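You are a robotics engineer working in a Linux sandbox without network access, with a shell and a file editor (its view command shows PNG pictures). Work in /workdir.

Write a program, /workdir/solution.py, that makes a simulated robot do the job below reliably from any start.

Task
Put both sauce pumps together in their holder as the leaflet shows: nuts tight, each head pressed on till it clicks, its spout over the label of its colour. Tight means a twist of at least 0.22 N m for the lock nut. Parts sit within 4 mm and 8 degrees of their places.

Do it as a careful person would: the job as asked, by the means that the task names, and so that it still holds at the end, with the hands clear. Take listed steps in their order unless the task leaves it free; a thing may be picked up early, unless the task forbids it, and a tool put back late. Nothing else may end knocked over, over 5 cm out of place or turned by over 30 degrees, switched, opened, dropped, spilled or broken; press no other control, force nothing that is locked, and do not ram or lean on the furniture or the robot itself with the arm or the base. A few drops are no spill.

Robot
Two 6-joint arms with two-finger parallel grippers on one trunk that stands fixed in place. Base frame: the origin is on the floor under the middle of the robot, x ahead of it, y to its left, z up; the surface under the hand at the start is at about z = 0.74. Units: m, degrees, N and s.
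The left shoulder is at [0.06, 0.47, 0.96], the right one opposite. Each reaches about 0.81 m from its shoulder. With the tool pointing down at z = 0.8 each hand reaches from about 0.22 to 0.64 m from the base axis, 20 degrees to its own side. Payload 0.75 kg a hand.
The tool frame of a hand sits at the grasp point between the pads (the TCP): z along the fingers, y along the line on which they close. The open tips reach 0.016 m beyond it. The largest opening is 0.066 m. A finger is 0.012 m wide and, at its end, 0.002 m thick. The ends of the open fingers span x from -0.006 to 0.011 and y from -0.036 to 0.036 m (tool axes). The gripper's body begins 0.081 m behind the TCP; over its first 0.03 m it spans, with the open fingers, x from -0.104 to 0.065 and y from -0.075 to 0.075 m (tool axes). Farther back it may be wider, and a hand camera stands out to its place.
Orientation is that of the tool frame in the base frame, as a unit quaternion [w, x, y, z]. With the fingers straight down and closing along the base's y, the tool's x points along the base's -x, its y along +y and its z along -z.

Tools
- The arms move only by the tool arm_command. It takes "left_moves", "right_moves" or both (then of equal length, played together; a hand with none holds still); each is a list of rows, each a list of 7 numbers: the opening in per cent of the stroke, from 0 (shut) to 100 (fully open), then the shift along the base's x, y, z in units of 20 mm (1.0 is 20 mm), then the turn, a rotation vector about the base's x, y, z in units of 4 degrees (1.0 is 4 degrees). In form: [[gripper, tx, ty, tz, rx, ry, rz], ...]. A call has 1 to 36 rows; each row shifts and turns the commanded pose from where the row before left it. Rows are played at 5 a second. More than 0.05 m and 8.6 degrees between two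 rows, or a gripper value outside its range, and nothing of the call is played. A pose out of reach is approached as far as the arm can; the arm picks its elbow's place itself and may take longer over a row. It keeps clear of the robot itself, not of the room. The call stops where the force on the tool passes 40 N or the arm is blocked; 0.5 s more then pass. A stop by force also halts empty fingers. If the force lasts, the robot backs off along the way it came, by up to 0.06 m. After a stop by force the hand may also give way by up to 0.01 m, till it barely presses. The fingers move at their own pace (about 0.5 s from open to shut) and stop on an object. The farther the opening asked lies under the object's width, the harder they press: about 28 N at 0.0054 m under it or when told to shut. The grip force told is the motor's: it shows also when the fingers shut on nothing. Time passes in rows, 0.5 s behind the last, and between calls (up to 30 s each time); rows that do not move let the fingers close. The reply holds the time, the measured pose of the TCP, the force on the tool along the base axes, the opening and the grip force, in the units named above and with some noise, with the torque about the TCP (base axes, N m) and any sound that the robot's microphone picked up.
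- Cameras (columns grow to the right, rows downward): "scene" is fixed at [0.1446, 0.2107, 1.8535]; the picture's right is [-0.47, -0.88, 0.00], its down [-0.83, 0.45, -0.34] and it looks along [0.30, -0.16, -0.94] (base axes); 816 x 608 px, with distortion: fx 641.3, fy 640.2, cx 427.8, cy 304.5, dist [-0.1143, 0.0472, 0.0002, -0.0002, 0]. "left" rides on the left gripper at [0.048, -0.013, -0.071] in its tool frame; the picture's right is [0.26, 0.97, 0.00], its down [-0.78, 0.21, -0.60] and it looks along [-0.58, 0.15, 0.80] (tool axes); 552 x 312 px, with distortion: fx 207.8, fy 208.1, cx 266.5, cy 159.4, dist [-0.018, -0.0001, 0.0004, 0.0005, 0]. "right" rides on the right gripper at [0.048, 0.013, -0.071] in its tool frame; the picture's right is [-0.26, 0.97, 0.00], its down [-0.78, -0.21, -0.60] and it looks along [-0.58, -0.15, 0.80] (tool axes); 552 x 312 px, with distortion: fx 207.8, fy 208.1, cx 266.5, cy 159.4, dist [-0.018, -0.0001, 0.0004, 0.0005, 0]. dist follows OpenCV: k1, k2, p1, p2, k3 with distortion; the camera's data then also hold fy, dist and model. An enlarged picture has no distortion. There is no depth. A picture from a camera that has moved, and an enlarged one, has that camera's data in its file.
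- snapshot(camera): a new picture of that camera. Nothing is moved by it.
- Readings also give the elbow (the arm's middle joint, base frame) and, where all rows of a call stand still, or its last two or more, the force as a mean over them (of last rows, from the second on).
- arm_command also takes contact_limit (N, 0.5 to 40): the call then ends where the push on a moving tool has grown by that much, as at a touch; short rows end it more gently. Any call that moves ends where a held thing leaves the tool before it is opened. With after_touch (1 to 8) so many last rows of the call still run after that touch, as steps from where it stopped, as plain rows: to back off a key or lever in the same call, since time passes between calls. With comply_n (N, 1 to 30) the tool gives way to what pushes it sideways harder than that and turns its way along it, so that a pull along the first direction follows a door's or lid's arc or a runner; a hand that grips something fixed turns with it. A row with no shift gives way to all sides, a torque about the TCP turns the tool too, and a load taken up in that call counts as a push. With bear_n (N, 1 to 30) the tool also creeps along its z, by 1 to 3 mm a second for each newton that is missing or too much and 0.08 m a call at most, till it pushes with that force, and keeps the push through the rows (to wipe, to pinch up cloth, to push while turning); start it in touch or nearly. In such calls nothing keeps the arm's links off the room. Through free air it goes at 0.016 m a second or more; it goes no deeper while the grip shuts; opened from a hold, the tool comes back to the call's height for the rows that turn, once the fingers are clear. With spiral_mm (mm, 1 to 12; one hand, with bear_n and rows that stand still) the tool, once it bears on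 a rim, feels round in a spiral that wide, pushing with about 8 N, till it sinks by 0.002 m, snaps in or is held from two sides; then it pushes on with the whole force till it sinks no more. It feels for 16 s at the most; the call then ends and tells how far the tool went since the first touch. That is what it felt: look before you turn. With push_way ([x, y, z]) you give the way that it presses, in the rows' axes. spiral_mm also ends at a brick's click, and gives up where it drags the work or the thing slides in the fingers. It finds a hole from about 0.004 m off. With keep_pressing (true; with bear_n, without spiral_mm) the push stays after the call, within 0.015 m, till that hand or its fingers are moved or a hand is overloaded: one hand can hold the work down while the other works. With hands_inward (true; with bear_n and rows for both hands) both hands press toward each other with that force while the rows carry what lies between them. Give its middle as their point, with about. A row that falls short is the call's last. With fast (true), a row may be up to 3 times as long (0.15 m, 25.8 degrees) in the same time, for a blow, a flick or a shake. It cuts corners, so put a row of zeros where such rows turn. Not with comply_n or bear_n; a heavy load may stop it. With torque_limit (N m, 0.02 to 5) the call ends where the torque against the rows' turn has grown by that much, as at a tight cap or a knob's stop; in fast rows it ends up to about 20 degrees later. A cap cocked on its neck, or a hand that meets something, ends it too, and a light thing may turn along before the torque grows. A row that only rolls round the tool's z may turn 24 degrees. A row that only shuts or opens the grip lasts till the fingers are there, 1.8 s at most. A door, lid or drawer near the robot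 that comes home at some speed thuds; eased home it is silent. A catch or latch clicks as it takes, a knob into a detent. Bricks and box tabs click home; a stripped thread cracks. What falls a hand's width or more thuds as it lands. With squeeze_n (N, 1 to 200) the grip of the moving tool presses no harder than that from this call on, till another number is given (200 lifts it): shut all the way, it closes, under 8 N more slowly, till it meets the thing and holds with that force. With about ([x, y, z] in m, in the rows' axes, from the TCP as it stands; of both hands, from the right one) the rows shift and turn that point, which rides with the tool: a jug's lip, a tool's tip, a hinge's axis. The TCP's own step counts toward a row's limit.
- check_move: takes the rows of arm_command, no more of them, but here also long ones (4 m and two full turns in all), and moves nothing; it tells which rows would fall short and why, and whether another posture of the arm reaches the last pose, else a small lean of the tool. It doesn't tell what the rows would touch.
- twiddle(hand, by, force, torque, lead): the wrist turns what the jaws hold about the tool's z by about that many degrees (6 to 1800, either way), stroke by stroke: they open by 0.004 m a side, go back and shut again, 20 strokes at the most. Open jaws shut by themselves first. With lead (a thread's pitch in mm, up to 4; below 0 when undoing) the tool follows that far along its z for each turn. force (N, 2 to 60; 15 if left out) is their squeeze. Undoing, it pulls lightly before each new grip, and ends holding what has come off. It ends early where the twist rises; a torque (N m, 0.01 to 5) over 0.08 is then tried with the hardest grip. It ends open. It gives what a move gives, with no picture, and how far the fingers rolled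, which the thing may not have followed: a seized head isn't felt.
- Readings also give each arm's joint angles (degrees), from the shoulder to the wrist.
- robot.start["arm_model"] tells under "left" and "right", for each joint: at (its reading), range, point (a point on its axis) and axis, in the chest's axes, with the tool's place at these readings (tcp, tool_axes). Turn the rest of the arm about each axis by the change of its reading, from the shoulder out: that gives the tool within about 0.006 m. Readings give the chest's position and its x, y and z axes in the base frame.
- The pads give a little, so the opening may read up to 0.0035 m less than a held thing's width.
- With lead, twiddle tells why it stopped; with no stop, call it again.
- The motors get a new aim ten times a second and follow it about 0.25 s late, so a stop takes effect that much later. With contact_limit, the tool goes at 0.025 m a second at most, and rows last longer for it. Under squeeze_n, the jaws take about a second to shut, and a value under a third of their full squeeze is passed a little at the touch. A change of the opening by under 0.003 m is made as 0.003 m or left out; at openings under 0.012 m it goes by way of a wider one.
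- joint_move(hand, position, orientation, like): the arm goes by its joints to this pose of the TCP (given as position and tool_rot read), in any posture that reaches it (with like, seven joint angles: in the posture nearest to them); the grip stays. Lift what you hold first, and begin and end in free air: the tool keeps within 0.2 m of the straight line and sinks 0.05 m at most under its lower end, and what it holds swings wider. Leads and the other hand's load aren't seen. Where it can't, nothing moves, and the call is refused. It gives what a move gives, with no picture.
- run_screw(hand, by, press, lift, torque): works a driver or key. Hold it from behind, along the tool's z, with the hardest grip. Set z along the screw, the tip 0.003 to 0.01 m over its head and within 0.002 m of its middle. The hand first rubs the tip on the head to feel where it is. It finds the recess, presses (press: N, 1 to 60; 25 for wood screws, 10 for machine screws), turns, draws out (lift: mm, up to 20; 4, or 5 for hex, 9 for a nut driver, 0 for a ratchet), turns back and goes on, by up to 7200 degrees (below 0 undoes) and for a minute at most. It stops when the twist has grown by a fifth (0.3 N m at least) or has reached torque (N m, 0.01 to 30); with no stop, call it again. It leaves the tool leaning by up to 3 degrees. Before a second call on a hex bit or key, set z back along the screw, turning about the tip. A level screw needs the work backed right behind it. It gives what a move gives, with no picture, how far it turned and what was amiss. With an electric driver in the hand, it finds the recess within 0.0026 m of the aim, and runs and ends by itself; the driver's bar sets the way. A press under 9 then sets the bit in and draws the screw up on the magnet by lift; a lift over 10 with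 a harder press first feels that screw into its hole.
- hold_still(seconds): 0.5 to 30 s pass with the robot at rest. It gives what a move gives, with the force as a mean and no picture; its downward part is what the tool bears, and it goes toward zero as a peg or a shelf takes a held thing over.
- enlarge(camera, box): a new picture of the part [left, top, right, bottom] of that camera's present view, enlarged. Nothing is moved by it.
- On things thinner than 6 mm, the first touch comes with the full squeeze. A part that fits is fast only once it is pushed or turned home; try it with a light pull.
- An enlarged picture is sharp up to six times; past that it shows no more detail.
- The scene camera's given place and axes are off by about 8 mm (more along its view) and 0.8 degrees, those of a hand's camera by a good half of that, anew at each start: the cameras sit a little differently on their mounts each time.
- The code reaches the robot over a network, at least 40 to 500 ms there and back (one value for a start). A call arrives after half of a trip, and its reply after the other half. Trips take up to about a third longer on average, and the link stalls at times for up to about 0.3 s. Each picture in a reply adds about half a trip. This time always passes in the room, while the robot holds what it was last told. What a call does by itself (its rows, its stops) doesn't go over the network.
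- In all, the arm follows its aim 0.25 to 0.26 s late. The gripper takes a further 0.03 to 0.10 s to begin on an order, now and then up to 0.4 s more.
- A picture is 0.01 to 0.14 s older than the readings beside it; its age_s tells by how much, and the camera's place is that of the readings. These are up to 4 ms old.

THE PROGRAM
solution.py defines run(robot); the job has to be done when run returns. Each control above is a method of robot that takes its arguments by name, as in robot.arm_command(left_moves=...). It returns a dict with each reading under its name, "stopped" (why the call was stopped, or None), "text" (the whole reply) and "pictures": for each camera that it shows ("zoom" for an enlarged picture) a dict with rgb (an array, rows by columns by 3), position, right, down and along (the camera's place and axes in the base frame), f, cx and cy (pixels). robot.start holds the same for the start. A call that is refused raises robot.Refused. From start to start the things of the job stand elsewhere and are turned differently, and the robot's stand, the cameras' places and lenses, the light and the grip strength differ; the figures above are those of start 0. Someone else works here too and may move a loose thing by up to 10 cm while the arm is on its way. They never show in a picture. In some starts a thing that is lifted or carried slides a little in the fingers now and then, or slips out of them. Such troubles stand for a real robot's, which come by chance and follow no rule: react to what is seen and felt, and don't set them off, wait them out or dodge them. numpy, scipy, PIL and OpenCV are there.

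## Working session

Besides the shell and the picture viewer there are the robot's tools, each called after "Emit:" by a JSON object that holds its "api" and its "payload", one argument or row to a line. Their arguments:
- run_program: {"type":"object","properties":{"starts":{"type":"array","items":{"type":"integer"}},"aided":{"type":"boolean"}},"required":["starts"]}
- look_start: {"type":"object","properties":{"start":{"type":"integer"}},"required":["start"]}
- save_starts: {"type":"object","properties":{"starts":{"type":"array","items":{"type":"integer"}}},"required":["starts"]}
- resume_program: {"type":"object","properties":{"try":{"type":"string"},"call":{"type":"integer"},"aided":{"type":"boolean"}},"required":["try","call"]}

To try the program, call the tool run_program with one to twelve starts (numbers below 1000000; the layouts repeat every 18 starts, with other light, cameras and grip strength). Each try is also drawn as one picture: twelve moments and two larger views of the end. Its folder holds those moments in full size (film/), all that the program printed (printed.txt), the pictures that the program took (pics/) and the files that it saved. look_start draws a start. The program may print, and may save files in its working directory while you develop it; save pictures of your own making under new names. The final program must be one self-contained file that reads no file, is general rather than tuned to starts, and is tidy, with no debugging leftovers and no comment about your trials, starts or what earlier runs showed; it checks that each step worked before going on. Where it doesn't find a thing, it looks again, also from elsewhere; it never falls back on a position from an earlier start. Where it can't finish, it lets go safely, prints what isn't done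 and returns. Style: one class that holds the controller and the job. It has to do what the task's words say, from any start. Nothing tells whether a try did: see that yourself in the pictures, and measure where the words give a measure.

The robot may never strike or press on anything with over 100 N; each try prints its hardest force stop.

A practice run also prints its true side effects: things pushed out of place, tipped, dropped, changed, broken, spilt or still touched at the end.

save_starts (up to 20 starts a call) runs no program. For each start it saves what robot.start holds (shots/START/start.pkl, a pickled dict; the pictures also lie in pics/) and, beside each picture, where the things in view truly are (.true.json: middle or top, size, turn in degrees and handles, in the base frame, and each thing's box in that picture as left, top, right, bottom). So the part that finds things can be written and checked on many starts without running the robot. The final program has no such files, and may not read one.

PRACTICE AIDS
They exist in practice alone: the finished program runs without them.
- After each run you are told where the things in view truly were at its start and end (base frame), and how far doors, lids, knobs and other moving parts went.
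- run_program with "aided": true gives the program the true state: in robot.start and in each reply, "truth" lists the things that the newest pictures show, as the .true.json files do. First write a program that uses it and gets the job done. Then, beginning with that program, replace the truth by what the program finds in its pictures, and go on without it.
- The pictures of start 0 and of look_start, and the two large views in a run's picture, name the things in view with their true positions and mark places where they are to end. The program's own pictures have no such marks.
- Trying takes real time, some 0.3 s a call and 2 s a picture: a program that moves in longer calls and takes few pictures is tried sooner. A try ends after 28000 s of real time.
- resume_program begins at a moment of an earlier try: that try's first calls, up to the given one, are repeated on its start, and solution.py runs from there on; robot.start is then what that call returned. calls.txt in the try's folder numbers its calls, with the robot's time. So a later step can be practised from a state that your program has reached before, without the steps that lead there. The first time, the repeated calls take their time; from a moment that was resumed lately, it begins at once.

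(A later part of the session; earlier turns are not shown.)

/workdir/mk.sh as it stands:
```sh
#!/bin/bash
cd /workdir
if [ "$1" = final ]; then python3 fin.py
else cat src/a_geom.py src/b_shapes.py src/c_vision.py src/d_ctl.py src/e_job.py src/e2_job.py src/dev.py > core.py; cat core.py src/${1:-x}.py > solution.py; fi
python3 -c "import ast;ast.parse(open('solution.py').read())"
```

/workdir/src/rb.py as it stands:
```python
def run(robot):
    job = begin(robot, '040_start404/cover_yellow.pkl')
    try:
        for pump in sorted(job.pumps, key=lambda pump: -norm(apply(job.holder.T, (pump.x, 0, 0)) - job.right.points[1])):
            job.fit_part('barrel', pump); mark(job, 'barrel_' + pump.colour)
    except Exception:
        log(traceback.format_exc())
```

```bash
cd /workdir && cat src/dev.py | sed -n 1,114p; find runs -maxdepth 2 -name o -type d | wc -l; du -ch runs/*/o | tail -1
```

```text
import pickle, resource, os, time, sys, traceback
np.set_printoptions(precision=2, suppress=True, linewidth=200)
class Counter:
    def __init__(s, robot):
        s._r = robot; s.n = 0; s.start = robot.start; s.Refused = robot.Refused; s.truth = robot.start.get('truth')
    def __getattr__(s, k):
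        f = getattr(s._r, k)
        def g(**kw):
            s.n += 1
            r = f(**kw)
            if r.get('truth') is not None: s.truth = r['truth']
            if k != 'enlarge':
                with open('calls.pkl', 'ab') as out:
                    pickle.dump((s.n, k, kw, {a: b for a, b in r.items() if a not in ('pictures', 'truth', 'arm_model')}, [x.name for x in traceback.extract_stack()[-8:-1]]), out)
            return r
        return g
def slim(view):
    return Record(**{**{k: v for k, v in vars(view).items() if k not in ('image', 'maps')}, 'rgb': view.image.astype(np.uint8)})
def fat(view):
    view.image = view.rgb.astype(np.float32); view.maps = {}; return view
LOG = None
def log(*a):
    global LOG
    if LOG is None: LOG = open('log.txt', 'a')
    print(*a, file=LOG, flush=True)
def dump(job, name, **extra):
    d = {k: v for k, v in vars(job).items() if k not in ('robot', 'view')}
    d['reply'] = {k: v for k, v in job.reply.items() if k != 'pictures'}
    shapes = [t.shape for t in job.things]
    for t in job.things: t.shape = None
    pickle.dump((d, extra), open(name, 'wb'))
    for t, x in zip(job.things, shapes): t.shape = x
def load(name, robot=None):
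    d, extra = pickle.load(open(name, 'rb'))
    job = PumpFitter.__new__(PumpFitter); vars(job).update(d); job.robot = robot
    for t in job.things: t.shape = MODELS.get(t.kind)
    return job, extra
def drawn(job, view, things=None, scale=2, flip=True):
    job.place_view(view)
    im = cv2.resize(view.image.astype(np.uint8), None, fx=scale, fy=scale, interpolation=cv2.INTER_CUBIC)
    for t in ([t for t in job.things if not t.lost] if things is None else things):
        P, D = edges(t.shape, job.where(t), view.T[:3, 3], job.bodies([t]))
        if not len(P): continue
        uv = project(view, P); n = across(view, P, D); ok = shows(view, uv)
        for p, m in zip((uv[ok] + .5) * scale - .5, n[ok]):
            d = np.array([-m[1], m[0]]) * 1.2
            cv2.line(im, tuple(np.round((p - d) * 16).astype(int)), tuple(np.round((p + d) * 16).astype(int)), (255, 0, 255), 1, cv2.LINE_AA, 4)
    return im[::-1, ::-1].copy() if flip else im
S = np.array([1e3, 1e3, 1e3, 57.3, 57.3, 57.3])
def save(job, view, first=False):
    os.makedirs('o', exist_ok=True); n = job.robot.n - first
    cv2.imwrite('o/%03d.jpg' % n, drawn(job, view, scale=1.5)[:, :, ::-1], [1, 92])
    v = slim(view); v.blind = np.packbits(v.blind)
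    dump(job, 'o/%03d.pkl' % n, view=v)
def shot(name):
    job, e = load(name); v = e['view']; v.blind = np.unpackbits(v.blind)[:v.size.prod()].reshape(v.size[::-1])
    return job, job.place_view(fat(v))
def begin(robot, ckpt):
    if ckpt is None:
        return PumpFitter(Counter(robot))
    job, e = load('/workdir/runs/' + ckpt, Counter(robot)); job.robot.n = e['n']
    return job
def mark(job, name):
    dump(job, name + '.pkl', n=job.robot.n); log('== mark', name, 'call', job.robot.n, 't %.0f' % job.reply['t'], time.strftime('%H:%M:%S'), 'cpu %.0f' % time.process_time(), 'rss', resource.getrusage(0).ru_maxrss // 1024)
def truth(job, *names):
    for t in job.robot.truth or []:
        if not names or any(n in t['name'] for n in names): log('   truth', t['name'], t['centre'], t['yaw'], t['tilt'], t['foot_top_z'])
NAMES={'jar':'square sauce jar','cover':'jar cover','barrel':'pump barrel','plunger':'pump plunger','spring':'return spring','ball':'valve ball','collar':'portion collar','nut':'lock nut','red head':'red pump head','yellow head':'yellow pump head','holder':'sauce pump holder'}
MIDDLE={'jar':(0,0,.055),'cover':(0,0,.0155),'barrel':(0,0,.063),'plunger':(0,0,.05),'spring':(0,0,.03),'ball':(0,0,.008),'collar':(0,0,.007),'nut':(0,0,.0125),'red head':(.0345,0,.014),'yellow head':(.0345,0,.014),'holder':(0,-.027,.0475)}
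def truth_of(job, thing, truth=None):
    tr = [x for x in (truth or getattr(job.robot, 'truth', None) or []) if x['name'] == NAMES.get(thing.kind)]
    if not tr: return ''
    T = job.where(thing); P = apply(T, MIDDLE[thing.kind])
    x = min(tr, key=lambda x: norm(np.array(x['centre']) - P))
    return 'T[%.0f %.0f %.0f y%.0f t%d z%.3f]' % (*((np.array(x['centre']) - P) * 1e3), wrap(x['yaw'] - bearing(T[:, 0]) / DEG, thing.shape.period / DEG) if thing.shape.period else x['yaw'], x['tilt'], x['foot_top_z'][0])
def log_look(job, arm, thing, before):
    f = job.last_fit
    log('   look', job.robot.n, arm.name[0], thing.kind, '%.2f n%d s%.1f' % (f.support, f.count, f.surprise) if f else 'none', np.round(gap(job.where(thing), before) * S, 1) if f and f.support >= SEEN else '', truth_of(job, thing))
def log_reply(job, reply):
    job.reply = reply
    heard = [l for l in reply.get('text', '').splitlines() if l.startswith('heard')]
    if reply.get('stopped') or heard: log('STOP' if reply.get('stopped') else 'HEARD', getattr(job.robot, 'n', 0), reply.get('stopped'), heard, reply['left_grip_width'], reply['right_grip_width'])
    first = reply.get('text', '').split('\n')[0]
    if not reply.get('stopped') and first and not first.startswith('t:'): log('   text', getattr(job.robot, 'n', 0), first[:200])
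def drop(job, arm, rng, tumble):
    """dev: let the held part fall near where it was taken, from a rolled hand"""
    part = arm.load; at = job.where(part)[:3, 3]; others = job.bodies([part])
    for _ in range(300):
        p = at[:2] + rng.uniform(-.06, .06, 2); h = rng.uniform(.02, .09) + WAYS[part.kind].height
        G = aimed((p[0], p[1], .75 + h), job.radial(arm, at) + rng.uniform(-.4, .4), 20 * DEG)
        G2 = G @ small(np.r_[0, 0, 0, rng.choice([-1, 1]) * tumble * DEG * rng.uniform(.75, 1), 0, 0])
        path = np.array(job.path_to(arm, G2, job.joints_for(arm, G, arm.q), .02))
        Gs = [between(G, G2, s) for s in np.linspace(0, 1, 6)]
        low = min(apply(F, np.r_[hand_points(.066), apply(part.T, shape_points(part.shape)), [[0, 0, -.22]]])[:, 2].min() for F in Gs)
        under = np.r_[(G2 @ part.T)[:2, 3], .76] + spots('', .02, 0)[0][1]
        if low > .775 and min(job.room(arm, F, .066) for F in Gs) > .015 and job.strain(arm, G) < 3 and max(stretch(arm, F) for F in Gs) < .57 and path[:, 4].min() > 25 * DEG and path[:, 4].max() < 110 * DEG and abs(path[:, [3, 5]]).max() < 150 * DEG and clearance(under, others) > .01: break
    else: log('no drop place'); return
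    job.travel(arm, G); job.glide(arm, G2, pace=.03)
    T = job.where(part); arm.load = None
    job.set_grip(arm, .066); job.robot.hold_still(seconds=1.5)
    part.T, part.on, part.lost = T, None, True
    log('SPILL', part.kind, T[:3, 3] * 1000, 'h %.2f' % h)
    job.glide(arm, raised(G2, .03), raised(G, .04), pace=.03)
    raise RuntimeError('dropped on purpose')
def plan_drops(kinds, seed):
    rng, lift, todo = np.random.default_rng(seed), PumpFitter.lift_clear, list(kinds)
    def lift_clear(job, arm, pump):
        lift(job, arm, pump); kind = arm.load.kind
        if kind in todo and arm.grip is WAYS[kind]:
            todo.remove(kind); drop(job, arm, rng, 75 if kind in ('nut', 'cover', 'collar') or 'head' in kind else 20 if kind == 'jar' else 35)
    PumpFitter.lift_clear = lift_clear
SEED = int(os.getcwd().split('start')[-1]) if 'start' in os.getcwd() else 0
105
12G	total
```

```bash
cd /workdir && rm -rf runs/*/o && du -sh runs . && mkdir -p old/src_043 && cp src/*.py old/src_043/ && ./mk.sh x && echo ok
```

```text
1.4G	runs
149M	.
ok
```

Emit:
{"api": "run_program", "payload": {
  "starts": [209,404],
  "aided": true
}}

```text
start 209: the program ran to its end; ended at 2163 s after 925 calls; force stops 0; side effects: none; picture: runs/044_start209/film.png
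truly, at the start (base frame, m): sauce pump holder middle [0.502, 0.069, 0.787], turned -88.0 degrees; square sauce jar middle [0.506, 0.494, 0.8], turned 54.0 degrees; jar cover middle [0.377, 0.458, 0.76], turned -94.0 degrees; pump barrel middle [0.585, -0.141, 0.808], turned -90.0 degrees; pump plunger middle [0.556, -0.284, 0.795], turned 41.0 degrees; return spring middle [0.51, -0.141, 0.775], turned -90.0 degrees; valve ball middle [0.44, -0.141, 0.753], turned -90.0 degrees; portion collar middle [0.365, -0.141, 0.752], turned -90.0 degrees; square sauce jar middle [0.586, 0.35, 0.8], turned -133.0 degrees; jar cover middle [0.42, 0.341, 0.76], turned -85.0 degrees; pump barrel middle [0.585, -0.206, 0.808], turned -90.0 degrees; pump plunger middle [0.611, -0.415, 0.79], turned -63.0 degrees; return spring middle [0.51, -0.206, 0.775], turned -90.0 degrees; valve ball middle [0.44, -0.206, 0.753], turned -90.0 degrees; portion collar middle [0.365, -0.206, 0.752], turned -90.0 degrees; lock nut middle [0.5, -0.263, 0.757], turned -90.0 degrees
truly, at the end (base frame, m): sauce pump holder middle [0.508, 0.061, 0.787], turned -103.0 degrees; square sauce jar middle [0.547, 0.113, 0.807], turned -15.0 degrees; jar cover middle [0.547, 0.113, 0.868], turned 164.0 degrees; pump barrel middle [0.52, -0.004, 0.831], turned -83.0 degrees; pump plunger middle [0.548, 0.113, 0.906], turned -13.0 degrees; valve ball middle [0.52, -0.004, 0.779], turned -20.0 degrees; portion collar middle [0.548, 0.113, 0.906], turned -125.0 degrees; square sauce jar middle [0.519, -0.004, 0.807], turned 165.0 degrees; jar cover middle [0.519, -0.004, 0.868], turned -106.0 degrees; pump plunger middle [0.52, -0.004, 0.906], turned 84.0 degrees; valve ball middle [0.548, 0.113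, 0.779], turned -130.0 degrees; portion collar middle [0.52, -0.004, 0.906], turned -116.0 degrees; lock nut middle [0.519, -0.004, 0.886], turned -99.0 degrees; red pump head middle [0.514, 0.122, 0.957], turned -105.0 degrees; lock nut middle [0.547, 0.113, 0.886], turned -102.0 degrees; yellow pump head middle [0.486, 0.004, 0.957], turned -102.0 degrees
The nut of the red pump is tight; it bore a twist of 0.48 N m.
The nut of the yellow pump is tight; it bore a twist of 0.49 N m.
Both pumps are put together.

start 404: the program ran to its end; ended at 1807 s after 739 calls; force stops 0; side effects: none; picture: runs/044_start404/film.png
truly, at the start (base frame, m): sauce pump holder middle [0.453, 0.017, 0.787], turned 107.0 degrees; square sauce jar middle [0.54, 0.416, 0.8], turned -157.0 degrees; jar cover middle [0.403, 0.424, 0.76], turned -95.0 degrees; pump barrel middle [0.535, -0.191, 0.808], turned -90.0 degrees; pump plunger middle [0.477, -0.481, 0.79], turned -144.0 degrees; return spring middle [0.46, -0.191, 0.775], turned -90.0 degrees; valve ball middle [0.39, -0.191, 0.753], turned -90.0 degrees; portion collar middle [0.315, -0.191, 0.752], turned -90.0 degrees; square sauce jar middle [0.54, 0.276, 0.8], turned -95.0 degrees; jar cover middle [0.391, 0.289, 0.76], turned -95.0 degrees; pump barrel middle [0.535, -0.256, 0.808], turned -90.0 degrees; pump plunger middle [0.558, -0.409, 0.795], turned 45.0 degrees; return spring middle [0.46, -0.256, 0.775], turned -90.0 degrees; valve ball middle [0.39, -0.256, 0.753], turned -90.0 degrees; portion collar middle [0.315, -0.256, 0.752], turned -90.0 degrees; lock nut middle [0.45, -0.313, 0.757], turned -90.0 degrees
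truly, at the end (base frame, m): sauce pump holder middle [0.454, 0.017, 0.787], turned 107.0 degrees; square sauce jar middle [0.41, 0.066, 0.807], turned 106.0 degrees; jar cover middle [0.41, 0.066, 0.868], turned -166.0 degrees; pump barrel middle [0.446, -0.045, 0.831], turned -75.0 degrees; pump plunger middle [0.447, -0.045, 0.906], turned 0.0 degrees; return spring middle [0.411, 0.066, 0.826], turned -76.0 degrees; valve ball middle [0.446, -0.045, 0.779], turned -31.0 degrees; portion collar middle [0.411, 0.067, 0.906], turned -45.0 degrees; square sauce jar middle [0.447, -0.046, 0.807], turned -163.0 degrees; jar cover middle [0.447, -0.045, 0.868], turned -163.0 degrees; pump barrel middle [0.411, 0.067, 0.831], turned -87.0 degrees; pump plunger middle [0.41, 0.067, 0.906], turned -103.0 degrees; return spring middle [0.447, -0.046, 0.826], turned -87.0 degrees; portion collar middle [0.447, -0.045, 0.906], turned -120.0 degrees; lock nut middle [0.447, -0.045, 0.886], turned -108.0 degrees; red pump head middle [0.48, -0.036, 0.957], turned 106.0 degrees
Setting in the spring: the spring caught on the barrel.
The nut of the yellow pump is tight; it bore a twist of 0.47 N m.
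The nut of the red pump is tight; it bore a twist of 0.58 N m.
Both pumps are put together.
```

```bash
cd /workdir && ls runs/044_start209 runs/044_start404 | head -70; grep -n "TROUBLE\|press\|spout error\|hold cost" runs/044_start404/log.txt | tail -50
```

```text
runs/044_start209:
ball_red.pkl
ball_yellow.pkl
barrel_red.pkl
barrel_yellow.pkl
calls.pkl
calls.txt
collar_red.pkl
collar_yellow.pkl
cover_red.pkl
cover_yellow.pkl
end.pkl
film
film.png
found.pkl
head_red.pkl
head_yellow.pkl
jar_red.pkl
jar_yellow.pkl
log.txt
nut_red.pkl
nut_yellow.pkl
o
pics
plunger_red.pkl
plunger_yellow.pkl
printed.txt
solution.py
spring_red.pkl
spring_yellow.pkl

runs/044_start404:
ball_red.pkl
ball_yellow.pkl
barrel_red.pkl
barrel_yellow.pkl
calls.pkl
calls.txt
collar_red.pkl
collar_yellow.pkl
cover_red.pkl
cover_yellow.pkl
end.pkl
film
film.png
found.pkl
head_red.pkl
head_yellow.pkl
jar_red.pkl
jar_yellow.pkl
log.txt
nut_red.pkl
nut_yellow.pkl
o
pics
plunger_red.pkl
plunger_yellow.pkl
printed.txt
solution.py
spring_red.pkl
spring_yellow.pkl
44:  hold cost 0.7 left
67:  hold cost 0.4 left
93:  hold cost 0.5 left
125:  hold cost 0.3 left
155:  hold cost 1.0 right
179:  hold cost 0.0 right
202:  hold cost 0.0 right
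218:  hold cost 1.0 right
234:  hold cost 0.5 right
250:TROUBLE the spring caught on the barrel
267:  hold cost 0.1 right
293:  hold cost 0.4 right
316:  hold cost 0.1 right
340:  hold cost 0.8 right
405:  hold cost 0.2 right
477:  hold cost 1.0 right
512:  hold cost 0.4 right
540:  hold cost 3.4 right
558:   press 4 [-3.7, -5.6, -1.0] [0.13, -0.01, -0.03] [-0.79 -2.09 -1.26 -0.5   0.56  0.08] [ 0.1  -0.08  0.3  -0.23 -0.81  0.15] 0.036
559:   press 8 [-0.5, 0.0, 6.2] [0.05, 0.01, -0.04] [-0.75 -0.88 -4.4  -0.32  0.11 -0.22] [ 0.04 -0.07  0.36 -0.06 -1.14 -0.08] 0.036
560:   press 12 [1.0, 2.5, 12.4] [-0.06, 0.09, -0.04] [-0.7  -0.44 -4.69 -0.2   0.12 -0.21] [-0.02 -0.08  0.44  0.04 -1.39 -0.32] 0.036
561:   press 15 [2.4, 4.5, 16.5] [-0.08, 0.09, -0.02] [-1.19 -1.26 -5.53 -0.2  -0.07  0.18] [-0.07  0.33 -0.3   0.13 -1.17 -0.21] 0.036
562:   press 18 [1.3, 3.1, 18.9] [-0.1, 0.04, -0.02] [-1.74 -1.33 -6.19 -0.44  0.37  0.03] [-0.11  0.38 -0.26  0.07 -1.71 -0.22] 0.036
564:   press 21 [-2.4, -4.3, 16.8] [0.11, 0.03, 0.0] [ -1.37  -1.1  -10.87  -0.46   0.41   0.04] [-0.13  0.27  0.08 -0.01 -2.43 -0.21] 0.036
568:  pressed True 0.768055900847077 [ 1.45 10.43]
572:  spout error 150.6 
578:  spout error 40.9 
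584:  spout error 1.6 
586:  hold cost 1.6 right
604:   press 4 [-1.8, -2.3, -0.2] [0.06, -0.1, -0.01] [-2.59 -3.47 -2.89 -0.78 -0.21  0.08] [-0.14  0.52 -0.69  0.69 -0.13 -0.25] 0.0362
605:   press 8 [-3.8, -2.5, 4.6] [0.05, 0.01, 0.02] [-0.7  -2.25 -4.16 -0.52  0.38  0.25] [-0.02  0.55 -0.58  0.69 -0.82 -0.04] 0.0362
606:   press 12 [-0.2, 0.6, 9.9] [-0.04, 0.11, 0.02] [ 0.77 -0.85 -5.05 -0.34 -0.02  0.21] [ 0.04  0.45 -0.34  0.82 -1.17  0.14] 0.0362
607:   press 15 [-0.3, -0.4, 14.3] [-0.03, 0.03, -0.03] [-0.19 -0.71 -6.15 -0.49 -0.02  0.28] [ 0.01  0.39 -0.13  1.09 -1.61  0.21] 0.036
608:   press 18 [0.6, 2.0, 19.7] [-0.08, 0.19, -0.01] [ 0.51 -0.32 -7.31 -0.47 -0.26  0.24] [-0.05  0.29  0.11  1.52 -1.87  0.22] 0.036
610:   press 21 [0.1, 1.7, 18.6] [0.06, -0.03, -0.01] [ -0.61  -2.88 -11.32  -1.01  -0.02   0.12] [-0.09  0.38  0.18  2.26 -2.57 -0.04] 0.036
614:  pressed True 0.9133160081530293 [ 1.81 10.2 ]
618:  spout error 120.9 
624:  spout error 40.9 
630:  spout error 2.8 
636:  spout error 1.1 
640:  spout error 2.8 
```

```bash
cd /workdir && cat src/dr.py src/fr.py src/hv.py src/rb.py; sed -n 1,110p src/a_geom.py
```

```text
def run(robot):
    job = begin(robot, None)
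    try:
        job.find_all(); mark(job, 'found')
        seed = int(os.getcwd().split('start')[-1]); rng = np.random.default_rng(seed)
        PumpFitter.over_seat = lambda *a: False
        PumpFitter.lift_clear = lambda job, arm, pump: job.rise(arm, .035, pace=.015)
        kinds = [['jar', 'barrel', 'nut', 'red head', 'collar'], ['cover', 'plunger', 'spring', 'yellow head', 'nut']][seed % 2]
        taken, out = [], {}
        for kind in kinds:
            arm = job.arm_for(kind); part = job.parts[kind][0]
            try:
                job.park(job.other(arm))
                job.pick(arm, part, plain_hold(job, arm, part), None)
                taken.append(spill(job, arm, part, rng, taken, 70 if kind in ('nut', 'cover', 'collar') or 'head' in kind else 45 if kind == 'jar' else 25))
                job.watch(arm, np.r_[taken[-1][:2], .75], 0, (50, 60), .25)
                v = job.photograph(arm, widened(np.r_[taken[-1][:2], .76][None], .08)); save(job, v)
                truth(job, NAMES[kind]); log('pic', job.robot.n)
            except RuntimeError as e:
                log('TROUBLE', e); arm.load = None; job.back_off(arm)
        views = job.survey(job.arms)
        dump(job, 'views.pkl', views=[slim(v) for v in views], truth=job.robot.truth)
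        mark(job, 'spilt')
    except Exception:
        log(traceback.format_exc())
def run(robot):
    job = begin(robot, None); pickle.dump({k: v for k, v in robot.start.items() if k != 'pictures'}, open('start.pkl', 'wb'))
    mark(job, 'begin')
    rng = np.random.default_rng(int(abs(robot.start['right_position'][0] * 1e4 + robot.start['left_position'][1] * 1e5)))
    for arm in job.arms:
        job.park(arm)
    for arm, n in ((job.right, 7), (job.left, 2)):
        for _ in range(n):
            while True:
                P = np.array([rng.uniform(.32, .56), -arm.side * rng.uniform(-.35, .1), rng.uniform(.94, .99)])
                G = aimed(P, job.radial(arm, P) + rng.uniform(-35, 35) * DEG, rng.uniform(20, 35) * DEG)
                if job.strain(arm, raised(G, .02)) < 1.5: break
            job.glide(arm, raised(G, .018))
            for k in range(4):
                H = pose(rng.normal(0, .0015, 3)) @ G
                job.approach(arm, H, trust=.7)
                log('approach', gap(job.tool(arm), H) * S)
            for k in range(2):
                H = raised(job.tool(arm), -.012)
                job.glide(arm, H, pace=.015, trust=0)
                log('descend', gap(job.tool(arm), H) * S)
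            job.glide(arm, raised(G, .01))
            for k in range(8):
                q = arm.q + arm.lag; d = rng.normal(0, 1, 6) * BAND * rng.choice([.5, 1, 2])
                job.play(arm, [q + d * s for s in (.3, .7, 1)], rest=rng.choice([0, 3]))
                if k % 4 == 3: job.read(job.robot.hold_still(seconds=1))
        job.park(arm)
    mark(job, 'end')
def run(robot):
    job = begin(robot, None)
    try:
        job.find_all(); mark(job, 'found')
        pump = job.pumps[0]
        for step in STEPS[:-1]: job.put_in_place(job.new_thing(step), pump, np.eye(4))
        for t in pump.parts.values(): t.lost = True
        kinds = [['red head', 'nut', 'plunger'], ['yellow head', 'collar', 'spring'], ['red head', 'spring', 'barrel']][SEED % 3]
        plan_drops(kinds, SEED)
        def bring(job, arm, part, pump, attempt):
            log('HOLDING', arm.name, part.kind, 'usual' if arm.taken_at is not None else 'handed', gap(inv(part.T), job.grasp(part.kind, facing(inv(part.T)), np.pi - lean(inv(part.T)))) * S)
            job.travel(arm, aimed((.36, .16 * arm.side, 1.0), -.5 * arm.side, 30 * DEG))
            job.watch(job.other(arm), job.where(part)[:3, 3], facing(job.tool(arm)))
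            job.look(arm, [part]); job.look(job.other(arm), [part]); job.park(job.other(arm))
            raise Over
        PumpFitter.bring = bring
        for kind in kinds:
            job.parts[kind] = job.parts[kind][:1]
            try: job.fit_part(kind, pump)
            except Over: pass
            except (RuntimeError, LookupError) as e: log('FAILED', kind, e)
            for arm in job.arms: arm.taken_at = None
            job.clear_hands()
            mark(job, kind.replace(' ', '_'))
    except Exception:
        log(traceback.format_exc())
"""Put two sauce pumps together in their holder.

The hand cameras fit edge models of the parts. One Kalman filter holds the parts' poses together
with what is wrong in the arms' readings and in the cameras' mounts. The left hand sets in jars
and covers, the right hand everything else; a part that has fallen over goes from hand to hand.
Lengths are in metres and angles in radians.
"""
from functools import lru_cache
from itertools import groupby, product
from types import SimpleNamespace as Record

import cv2
import numpy as np
from scipy.linalg import block_diag
from scipy.spatial.distance import cdist
from scipy.spatial.transform import Rotation

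DEG = np.pi / 180
UP, UPRIGHT = np.array([0., 0., 1.]), np.eye(4)
JOINTS = [0, 1, 3, 4, 5, 6]
STIFFNESS, DROOP = np.array([43, 265, 255, 10.4, 37, 10.4]), .57
TABLE, TRAY = .74, .745
SEEN, CONFIRMED = .6, .7


# ---------------------------------------------------------------- geometry

def turn(vector):
    return Rotation.from_rotvec(vector).as_matrix()


def pose(p=(0, 0, 0), R=None, yaw=0.):
    T = np.eye(4)
    T[:3, :3] = turn(UP * yaw) if R is None else R
    T[:3, 3] = p
    return T


def inv(T):
    return pose(-T[:3, :3].T @ T[:3, 3], T[:3, :3].T)


def apply(T, P):
    return np.asarray(P, float) @ T[:3, :3].T + T[:3, 3]


def norm(v):
    return np.linalg.norm(v, axis=-1)


def unit(v):
    return v / np.maximum(norm(v), 1e-12)[..., None]


def wrap(angle, period=2 * np.pi):
    return (angle + period / 2) % period - period / 2


def heading(angle):
    return np.stack([np.cos(angle), np.sin(angle), 0 * angle], -1)


def bearing(v):
    return np.arctan2(v[1], v[0])


def lean(T):
    """How far the frame's z is from upright."""
    return np.arccos(np.clip(T[2, 2], -1, 1))


def raised(T, height):
    return pose(UP * height) @ T


def backed(G, distance):
    """The tool pose G drawn back along its fingers."""
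    return G @ pose(UP * -distance)


def small(step):
    """The motion made of the shift step[:3] and the turn step[3:]."""
    return pose(step[:3], turn(step[3:]))


def about(pivot, step):
    """The same, turning about pivot."""
    return pose(pivot) @ small(step) @ pose(-pivot)


def gap(T, F):
    """The shift and turn that take the frame F to T."""
    return np.r_[T[:3, 3] - F[:3, 3], Rotation.from_matrix(T[:3, :3] @ F[:3, :3].T).as_rotvec()]


def between(A, B, s):
    return about(A[:3, 3], s * gap(B, A)) @ A


def lever(T, pivot):
    """Takes a small motion in the frame T to the same motion in base axes about pivot."""
    R = T[:3, :3]
    return np.block([[R, np.cross(R.T, pivot - T[:3, 3]).T], [np.zeros((3, 3)), R]])


def aimed(point, yaw, tilt, depth=0.):
    """The tool pose that points down, tilted toward yaw, with point that far beyond its TCP."""
    R = turn(UP * yaw) @ turn([0, np.pi - tilt, 0])
    return pose(np.asarray(point, float) - depth * R[:, 2], R)
cat: src/rb.py: No such file or directory
```

```bash
cd /workdir && cat src/c_vision.py; sed -n 95,152p src/b_shapes.py
```

```text
# ---------------------------------------------------------------- pictures
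# A view holds an undistorted picture, its lens, its camera's pose T and the pixels behind fingers.

def camera_pose(picture):
    axes = np.array([picture[key] for key in ('right', 'down', 'along')]).T
    return pose(picture['position'], Rotation.from_matrix(axes).as_matrix())


def new_view(picture):
    rgb = np.ascontiguousarray(picture['rgb'], np.float32)
    return Record(image=rgb, size=np.array(rgb.shape[1::-1]), f=picture['f'],
                  centre=np.array([picture['cx'], picture['cy']]) - .5, T=camera_pose(picture),
                  blind=bordered(np.zeros(rgb.shape[:2], np.uint8)), maps={})


def bordered(blind):
    return np.pad(blind[2:-2, 2:-2], 2, constant_values=1)


def project(view, P):
    c = (P - view.T[:3, 3]) @ view.T[:3, :3]
    return view.centre + view.f * c[..., :2] / np.maximum(c[..., 2:], 1e-4)


def pixels(view, uv):
    """Rows and columns of the pixels uv. What lies outside the picture falls on its blind border."""
    return tuple(np.clip(uv[..., i] + .5, 0, view.size[i] - 1).astype(int) for i in (1, 0))


def shows(view, uv):
    return view.blind[pixels(view, uv)] == 0


def across(view, P, D):
    """Directions in the picture at right angles to the edges."""
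    d = unit(project(view, P + 1e-4 * D) - project(view, P))
    return np.stack([d[..., 1], -d[..., 0]], -1)


def blank_out(view, corners, margin):
    """Mark the outline of a convex body as blind."""
    depth = apply(inv(view.T), corners)[:, 2]
    if depth.min() > .003:
        hull = cv2.convexHull(np.clip(project(view, corners), -2e4, 2e4).astype(np.int32))
        cv2.fillConvexPoly(view.blind, hull, 1)
        cv2.polylines(view.blind, [hull], True, 1, 3 + int(2 * margin * view.f / depth.max()))


def colour_map(view, name):
    """How well each pixel has the named colour, from 0 to 255."""
    if name not in view.maps:
        hue, rich, bright = cv2.split(cv2.cvtColor(view.image / 255, cv2.COLOR_RGB2HSV))
        dark = bright < .42 * np.percentile(bright[view.blind == 0], 70)
        bands = {'red': (-20, 11, .55), 'orange': (9, 32, .62), 'yellow': (33, 62, .6), 'green': (85, 170, .35),
                 'blue': (-170, -125, .3)}
        masks = {key: ((hue - low) % 360 < high - low) & (rich > least) & (bright > .12)
                 for key, (low, high, least) in bands.items()}
        masks['pale'] = ~np.any(list(masks.values()), 0) & ~dark
        masks['black'] = dark
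        view.maps.update({key: cv2.GaussianBlur(255 * mask.astype(np.uint8), (0, 0), 1) for key, mask in masks.items()})
    return view.maps[name]


def softened(view):
    """The view blurred till the wires of a distant spring run together."""
    return Record(**{**vars(view), 'image': cv2.GaussianBlur(view.image, (0, 0), 1.3), 'maps': {}})


def edge_maps(view, blur):
    """For each of 12 directions, how near each pixel is to an edge across that direction."""
    if blur not in view.maps:
        smooth = cv2.GaussianBlur(view.image, (0, 0), 1.)
        gx, gy = cv2.Sobel(smooth, -1, 1, 0) / 8, cv2.Sobel(smooth, -1, 0, 1) / 8
        xx, xy, yy = (gx * gx).sum(2), (gx * gy).sum(2), (gy * gy).sum(2)
        angle, size = .5 * np.arctan2(2 * xy, xx - yy), np.sqrt(xx + yy)
        x, y = np.meshgrid(*[np.arange(n, dtype=np.float32) for n in view.size])
        c, s = np.cos(angle), np.sin(angle)
        crest = (size >= cv2.remap(size, x + c, y + s, 1)) & (size >= cv2.remap(size, x - c, y - s, 1))
        crest &= view.blind == 0
        floor = 2.5 * np.percentile(size, 35) + .5
        maps = np.zeros((12, *size.shape), np.uint8)
        for k in range(12):
            along = crest & (np.abs(np.cos(angle - k * np.pi / 12)) > .965)
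            for level in (1, 2.5):
                far = cv2.distanceTransform((~(along & (size > level * floor))).astype(np.uint8), cv2.DIST_L2, 3)
                maps[k] += (127 * np.exp(-.5 * np.minimum(far / blur, 9) ** 2)).astype(np.uint8)
        view.maps[blur] = maps
    return view.maps[blur]


def agreement(view, uv, n, blur):
    """How well edges lie under the pixels uv, across the directions n, and which of these pixels show."""
    k = np.round(np.arctan2(n[..., 1], n[..., 0]) * 12 / np.pi).astype(int) % 12
    at = pixels(view, uv)
    seen = view.blind[at] == 0
    return edge_maps(view, blur)[(k, *at)] * seen / 254, seen


def crossings(view, uv, n, reach):
    """Offsets and weights of the edges met along the directions n through the pixels uv."""
    s = np.arange(-reach - 3, reach + 3.1, .5)
    t = np.stack([-n[:, 1], n[:, 0]], 1)
    profile = 0
    for side in (-1.5, -.5, .5, 1.5):
        at = ((uv + side * t)[:, None] + s[:, None] * n[:, None]).astype(np.float32)
        profile = profile + cv2.remap(view.image, at, None, cv2.INTER_LINEAR, borderMode=cv2.BORDER_REPLICATE) / 4
    x = np.arange(-5, 6)
    kernel = x * np.exp(-.5 * (x / 1.6) ** 2)
    slope = norm(cv2.filter2D(profile, -1, (2 * kernel / (kernel @ x))[None]))
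    a, b, c = slope[:, 4:-6], slope[:, 5:-5], slope[:, 6:-4]
    offset = s[5:-5] + .25 * np.clip((a - c) / np.minimum(a - 2 * b + c, -1e-6), -1, 1)
    floor = min(2.5 * np.percentile(slope, 25) + .5, 5.)
    weight = np.where((b >= a) & (b > c) & (b > floor), np.sqrt(b / (b + 8 * floor)), 0)
    return offset, weight * shows(view, uv[:, None] + s[5:-5, None] * n[:, None])


def flow(view, P, pivot):
    """How the pixels of the points P move with a shift and a turn about pivot."""
    c = apply(inv(view.T), P)
    g = np.concatenate([np.tile(np.eye(2), (len(P), 1, 1)), -c[:, :2, None] / c[:, 2:, None]], 2)
    g = view.f / c[:, 2:, None] * g @ view.T[:3, :3].T
    return np.concatenate([g, np.cross((P - pivot)[:, None], g)], 2)


def settle(view, trace, pivot, spread, step, widths):
    """Draw the edges given by trace(motion) onto those of the picture, beginning at step.

    spread is the covariance of the shift and turn about pivot before this picture."""
    prior = np.linalg.inv(spread)
    for width in widths:
        P, D = trace(about(pivot, step))
        keep = shows(view, project(view, P))
        if keep.sum() < 8:
            return None
        P, D = P[keep], D[keep]
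        n = across(view, P, D)
        J = np.einsum('ni,nij->nj', n, flow(view, P, pivot + step[:3]))
        offset, weight = crossings(view, project(view, P), n, np.ceil(2.5 * width + 1))
        change, trust = np.zeros(6), min(1., 40 / len(J)) / width ** 2
        for _ in range(6):
            miss = offset - (J @ change)[:, None]
            w = weight * np.exp(-.5 * (miss / width) ** 2)
            w /= w.sum(1, keepdims=True) + .12
            H = trust * J.T * w.sum(1) @ J + prior
            change = change + np.linalg.solve(H, trust * J.T @ (w * miss).sum(1) - prior @ (step + change))
        step = step + change
    near = (weight * np.exp(-.5 * (miss / (1.2 * width)) ** 2)).max(1)
    return Record(step=step, spread=np.linalg.inv(H), count=len(J), support=np.minimum(near / .45, 1).mean(),
                  surprise=np.sqrt(step @ prior @ step))


def fit(view, trace, pivot, spread):
    """Try many placings within spread, settle the likeliest few and give the best of them."""
    P, D = trace(np.eye(4))
    keep = shows(view, project(view, P))
    if keep.sum() < 8:
        return None
    thin = slice(None, None, 1 + keep.sum() // 150)
    P, D = P[keep][thin], D[keep][thin]
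    uv, n, J = project(view, P), across(view, P, D), flow(view, P, pivot)
    root, chance = np.linalg.cholesky(spread), np.random.default_rng(0)
    blur = 2. if np.sqrt(((J @ root) ** 2).sum(2).mean()) < 8 else 4.
    draws = np.r_[np.zeros((1, 6)), 1.3 * chance.standard_normal((2500, 6))]
    for scatter in (.35, .12, 0):
        value, seen = agreement(view, uv + np.einsum('nij,kj->kni', J @ root, draws), n, blur)
        merit = (value + .25 * ~seen).mean(1) - .004 * (draws ** 2).sum(1)
        draws = draws[np.argsort(-merit)[:40]]
        if scatter:
            draws = np.r_[draws, np.repeat(draws, 20, 0) + scatter * chance.standard_normal((800, 6))]
    starts = []
    for step in draws @ root.T:
        if len(starts) < 3 and all(norm(J @ (step - other)).mean() > blur for other in starts):
            starts.append(step)
    results = [settle(view, trace, pivot, spread, step, (blur, 1.5, 1., .7)) for step in starts]
    return max(filter(None, results), key=lambda r: r.support - .004 * r.surprise ** 2, default=None)


def area_round(T):
    """The area into which a thing that stood at T may have been moved."""
    x, y = T[:2, 3]
    return x - .13, x + .13, y - .13, y + .13


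def scan(views, shape, area, z, others=(), rest=UPRIGHT):
    """Poses in area (x0, x1, y0, y1) where the model, resting that way, suits the views, best first."""
    views = [softened(view) for view in views] if shape.wiry else views
    spacing, blur = (.005, 4.) if shape.big else (.002, 2.)
    yaws = np.arange(0, shape.period or DEG, 7.5 * DEG) if abs(rest[2, 2]) > .5 else np.arange(0, 360, 5) * DEG
    patches = colours(shape, rest)
    side = 26 * spacing
    tile = np.arange(spacing - side, side, 2 * spacing) / 2
    tile = np.stack(np.meshgrid(tile, tile, [0.]), -1).reshape(-1, 3)
    found = np.zeros((0, 5))
    for x in np.arange(area[0], area[1], side) + side / 2:
        for y in np.arange(area[2], area[3], side) + side / 2:
            middle = np.array([x, y, z])
            near = [view for view in views if shows(view, project(view, middle + tile[::45] + UP * .02)).mean() > .3]
            near = sorted(near, key=lambda view: norm(view.T[:3, 3] - middle))[:5]
            poses = [pose(middle, yaw=yaw) @ rest for yaw in yaws]
            shifts = tile[np.max([tinted(near, patches[:1], T, tile) for T in poses[::6]], 0) > .45]
            if near and len(shifts):
                merits = np.array([matched(near, shape, T, shifts, others, blur) * tinted(near, patches, T, shifts) ** .5
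                                   for T in poses])
                found = np.r_[found, np.c_[merits.max(0), middle + shifts, yaws[merits.argmax(0)]]]
    guesses = []
    while len(found) and len(guesses) < 10:
        merit, *place, yaw = found[found[:, 0].argmax()]
        guesses.append((merit, pose(place, yaw=yaw) @ rest))
        found = found[norm(found[:, 1:4] - place) > 8 * spacing]
    return guesses


def colours(shape, T):
    """The model's spots that count at T. Those that mark a hole in its top show only while it stands."""
    return shape.spots if lean(T) < 45 * DEG else [spot for spot in shape.spots if spot[0] == shape.spots[0][0]]


def tinted(views, patches, T, shifts=np.zeros((1, 3))):
    """For each shift of the model, the share of its spots that have their colour in the views."""
    good, count = np.zeros(len(shifts)) + 1e-9, 0
    for view in views:
        for colour, points in patches:
            uv = project(view, apply(T, points) + shifts[:, None])
            seen = shows(view, uv)
            good, count = good + (colour_map(view, colour)[pixels(view, uv)] * seen).sum(1) / 255, count + seen.sum(1)
    return good / (count + 1) if patches else good + 1


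def matched(views, shape, T, shifts=np.zeros((1, 3)), others=(), blur=2., unseen=0.):
    """For each shift of the model, the share of its edges that the views bear out."""
    good, count = np.zeros(len(shifts)), 0
    for view in views:
        P, D = edges(shape, T, view.T[:3, 3], others, shape.sunk - 1e-6)
        thin = slice(None, None, 1 + len(P) // 80)
        P, D = P[thin], D[thin]
        if len(P):
            value, seen = agreement(view, project(view, P + shifts[:, None]), across(view, P, D), blur)
            good, count = good + value.sum(1) / len(P), count + seen.mean(1)
    return (good + .3 * unseen) / (count + .3)


def on_tray(views, shape, T):
    """Whether the model at T plainly stands on a tray: the trays are blue."""
    return tinted(views, spots('blue', .058 if shape.big else .037, 0, 16), T)[0] > .45
    return model(pieces + bulk(block(0, .075, -.005, .005, .012, .024) + block(.07, .088, -.005, .005, .002, .022)), 2 * np.pi)


@lru_cache
def spring_model(phase, held=False):
    """A spring as seen from near by, its wire beginning at the bearing phase.

    It stands over a peg or, when held, bends so that only its lowest turns are of use."""
    def point(t):
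        return .0111 * heading(phase + 2 * np.pi * t) + UP * np.clip(.0075 * t - .00375, .0006, .059)[:, None]
    t = (np.arange(48 if held else 108) + .5) / 12
    pieces = wire(point(t), point(t + .01) - point(t), .00095) + ([] if held else rod(.009, 0, .025, 0))
    return model(pieces + bulk(rod(.012, 0, .06, 0)) + MODELS['spring'].spots, rough=.0002, plain=.87)


def finger_lines(width, side):
    """Corners of a finger's tip and the ways its four edges run back from there, in the tool frame."""
    tip = np.array([[-2.45, 0, 18.3], [7.35, 0, 18.3], [7.35, 2.4, 18.3], [-2.45, 2.4, 18.3]]) / 1000
    back = np.array([[-.358, .097, -1], [.193, .097, -1], [.193, .437, -1], [-.358, .437, -1]])
    return (tip + [0, width / 2, 0]) * [1, side, 1], back * [1, side, 1]


def finger_hulls(width):
    """Corners of the convex pieces that make up the fingers."""
    hulls = []
    for side in (-1, 1):
        tip, back = finger_lines(width, side)
        knuckle = [(x, side * (width / 2 + y), z) for x, z in ((.0195, -.034), (.021, -.058)) for y in (.008, .036)]
        hulls += [np.r_[tip, tip + .075 * back], np.r_[knuckle, tip + .045 * back, tip + .075 * back]]
    return hulls


def fingers_model(width):
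    pieces = []
    for side in (-1, 1):
        tip, back = finger_lines(width, side)
        pieces += line(tip[0], tip[1], 0, .0012)
        for i in (0, 2):
            pieces += line(tip[i] + .002 * back[i], tip[i] + .04 * back[i], 0, .002)
    return model(pieces)


MODELS = {
    'holder': holder_model(),
    'jar': jar_model(),
    'cover': cover_model(),
    'barrel': model(ring(.0205, .126) + ring(.0205, .117) + ring(.0125, .1257)
                    + rod(.016, .005, .117, .008) + rod(.013, 0, .005, 0) + rod(.0205, .117, .126, .003)
                    + spots('pale', .0175, .126) + spots('black', .004, .126), sunk=.016),
    'ball': model([('ball', (.008, .008))] + spots('orange', .003, .01) + bulk(rod(.008, 0, .016, 0))),
    'spring': model(ring(.012, .0595, 24) + ring(.012, .0005, 24) + rod(.012, .001, .059, .003)
                    + spots('pale', .009, .04) + spots('pale', .009, .02), rough=.0004, wiry=True),
    'plunger': model(ring(.0125, .017, 20) + ring(.005, .1, 10) + rod(.0125, 0, .017, .004) + rod(.005, .017, .1)
                     + spots('pale', .009, .017) + [('pale', np.linspace(UP * .02, UP * .1, 8))], sunk=.01),
    'nut': model(ring(.0257, .025) + ring(.0055, .0238, 12) + ring(.026, 0) + ring(.0215, .001)
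                 + rod(.026, .001, .0238, .0035) + spots('black', .018, .025)),
    'collar': model(ring(.011, .0134, 24) + ring(.011, 0, 24) + ring(.0054, .0132, 12) + rod(.011, 0, .0134, .003)
                    + spots('green', .008, .014)),
```

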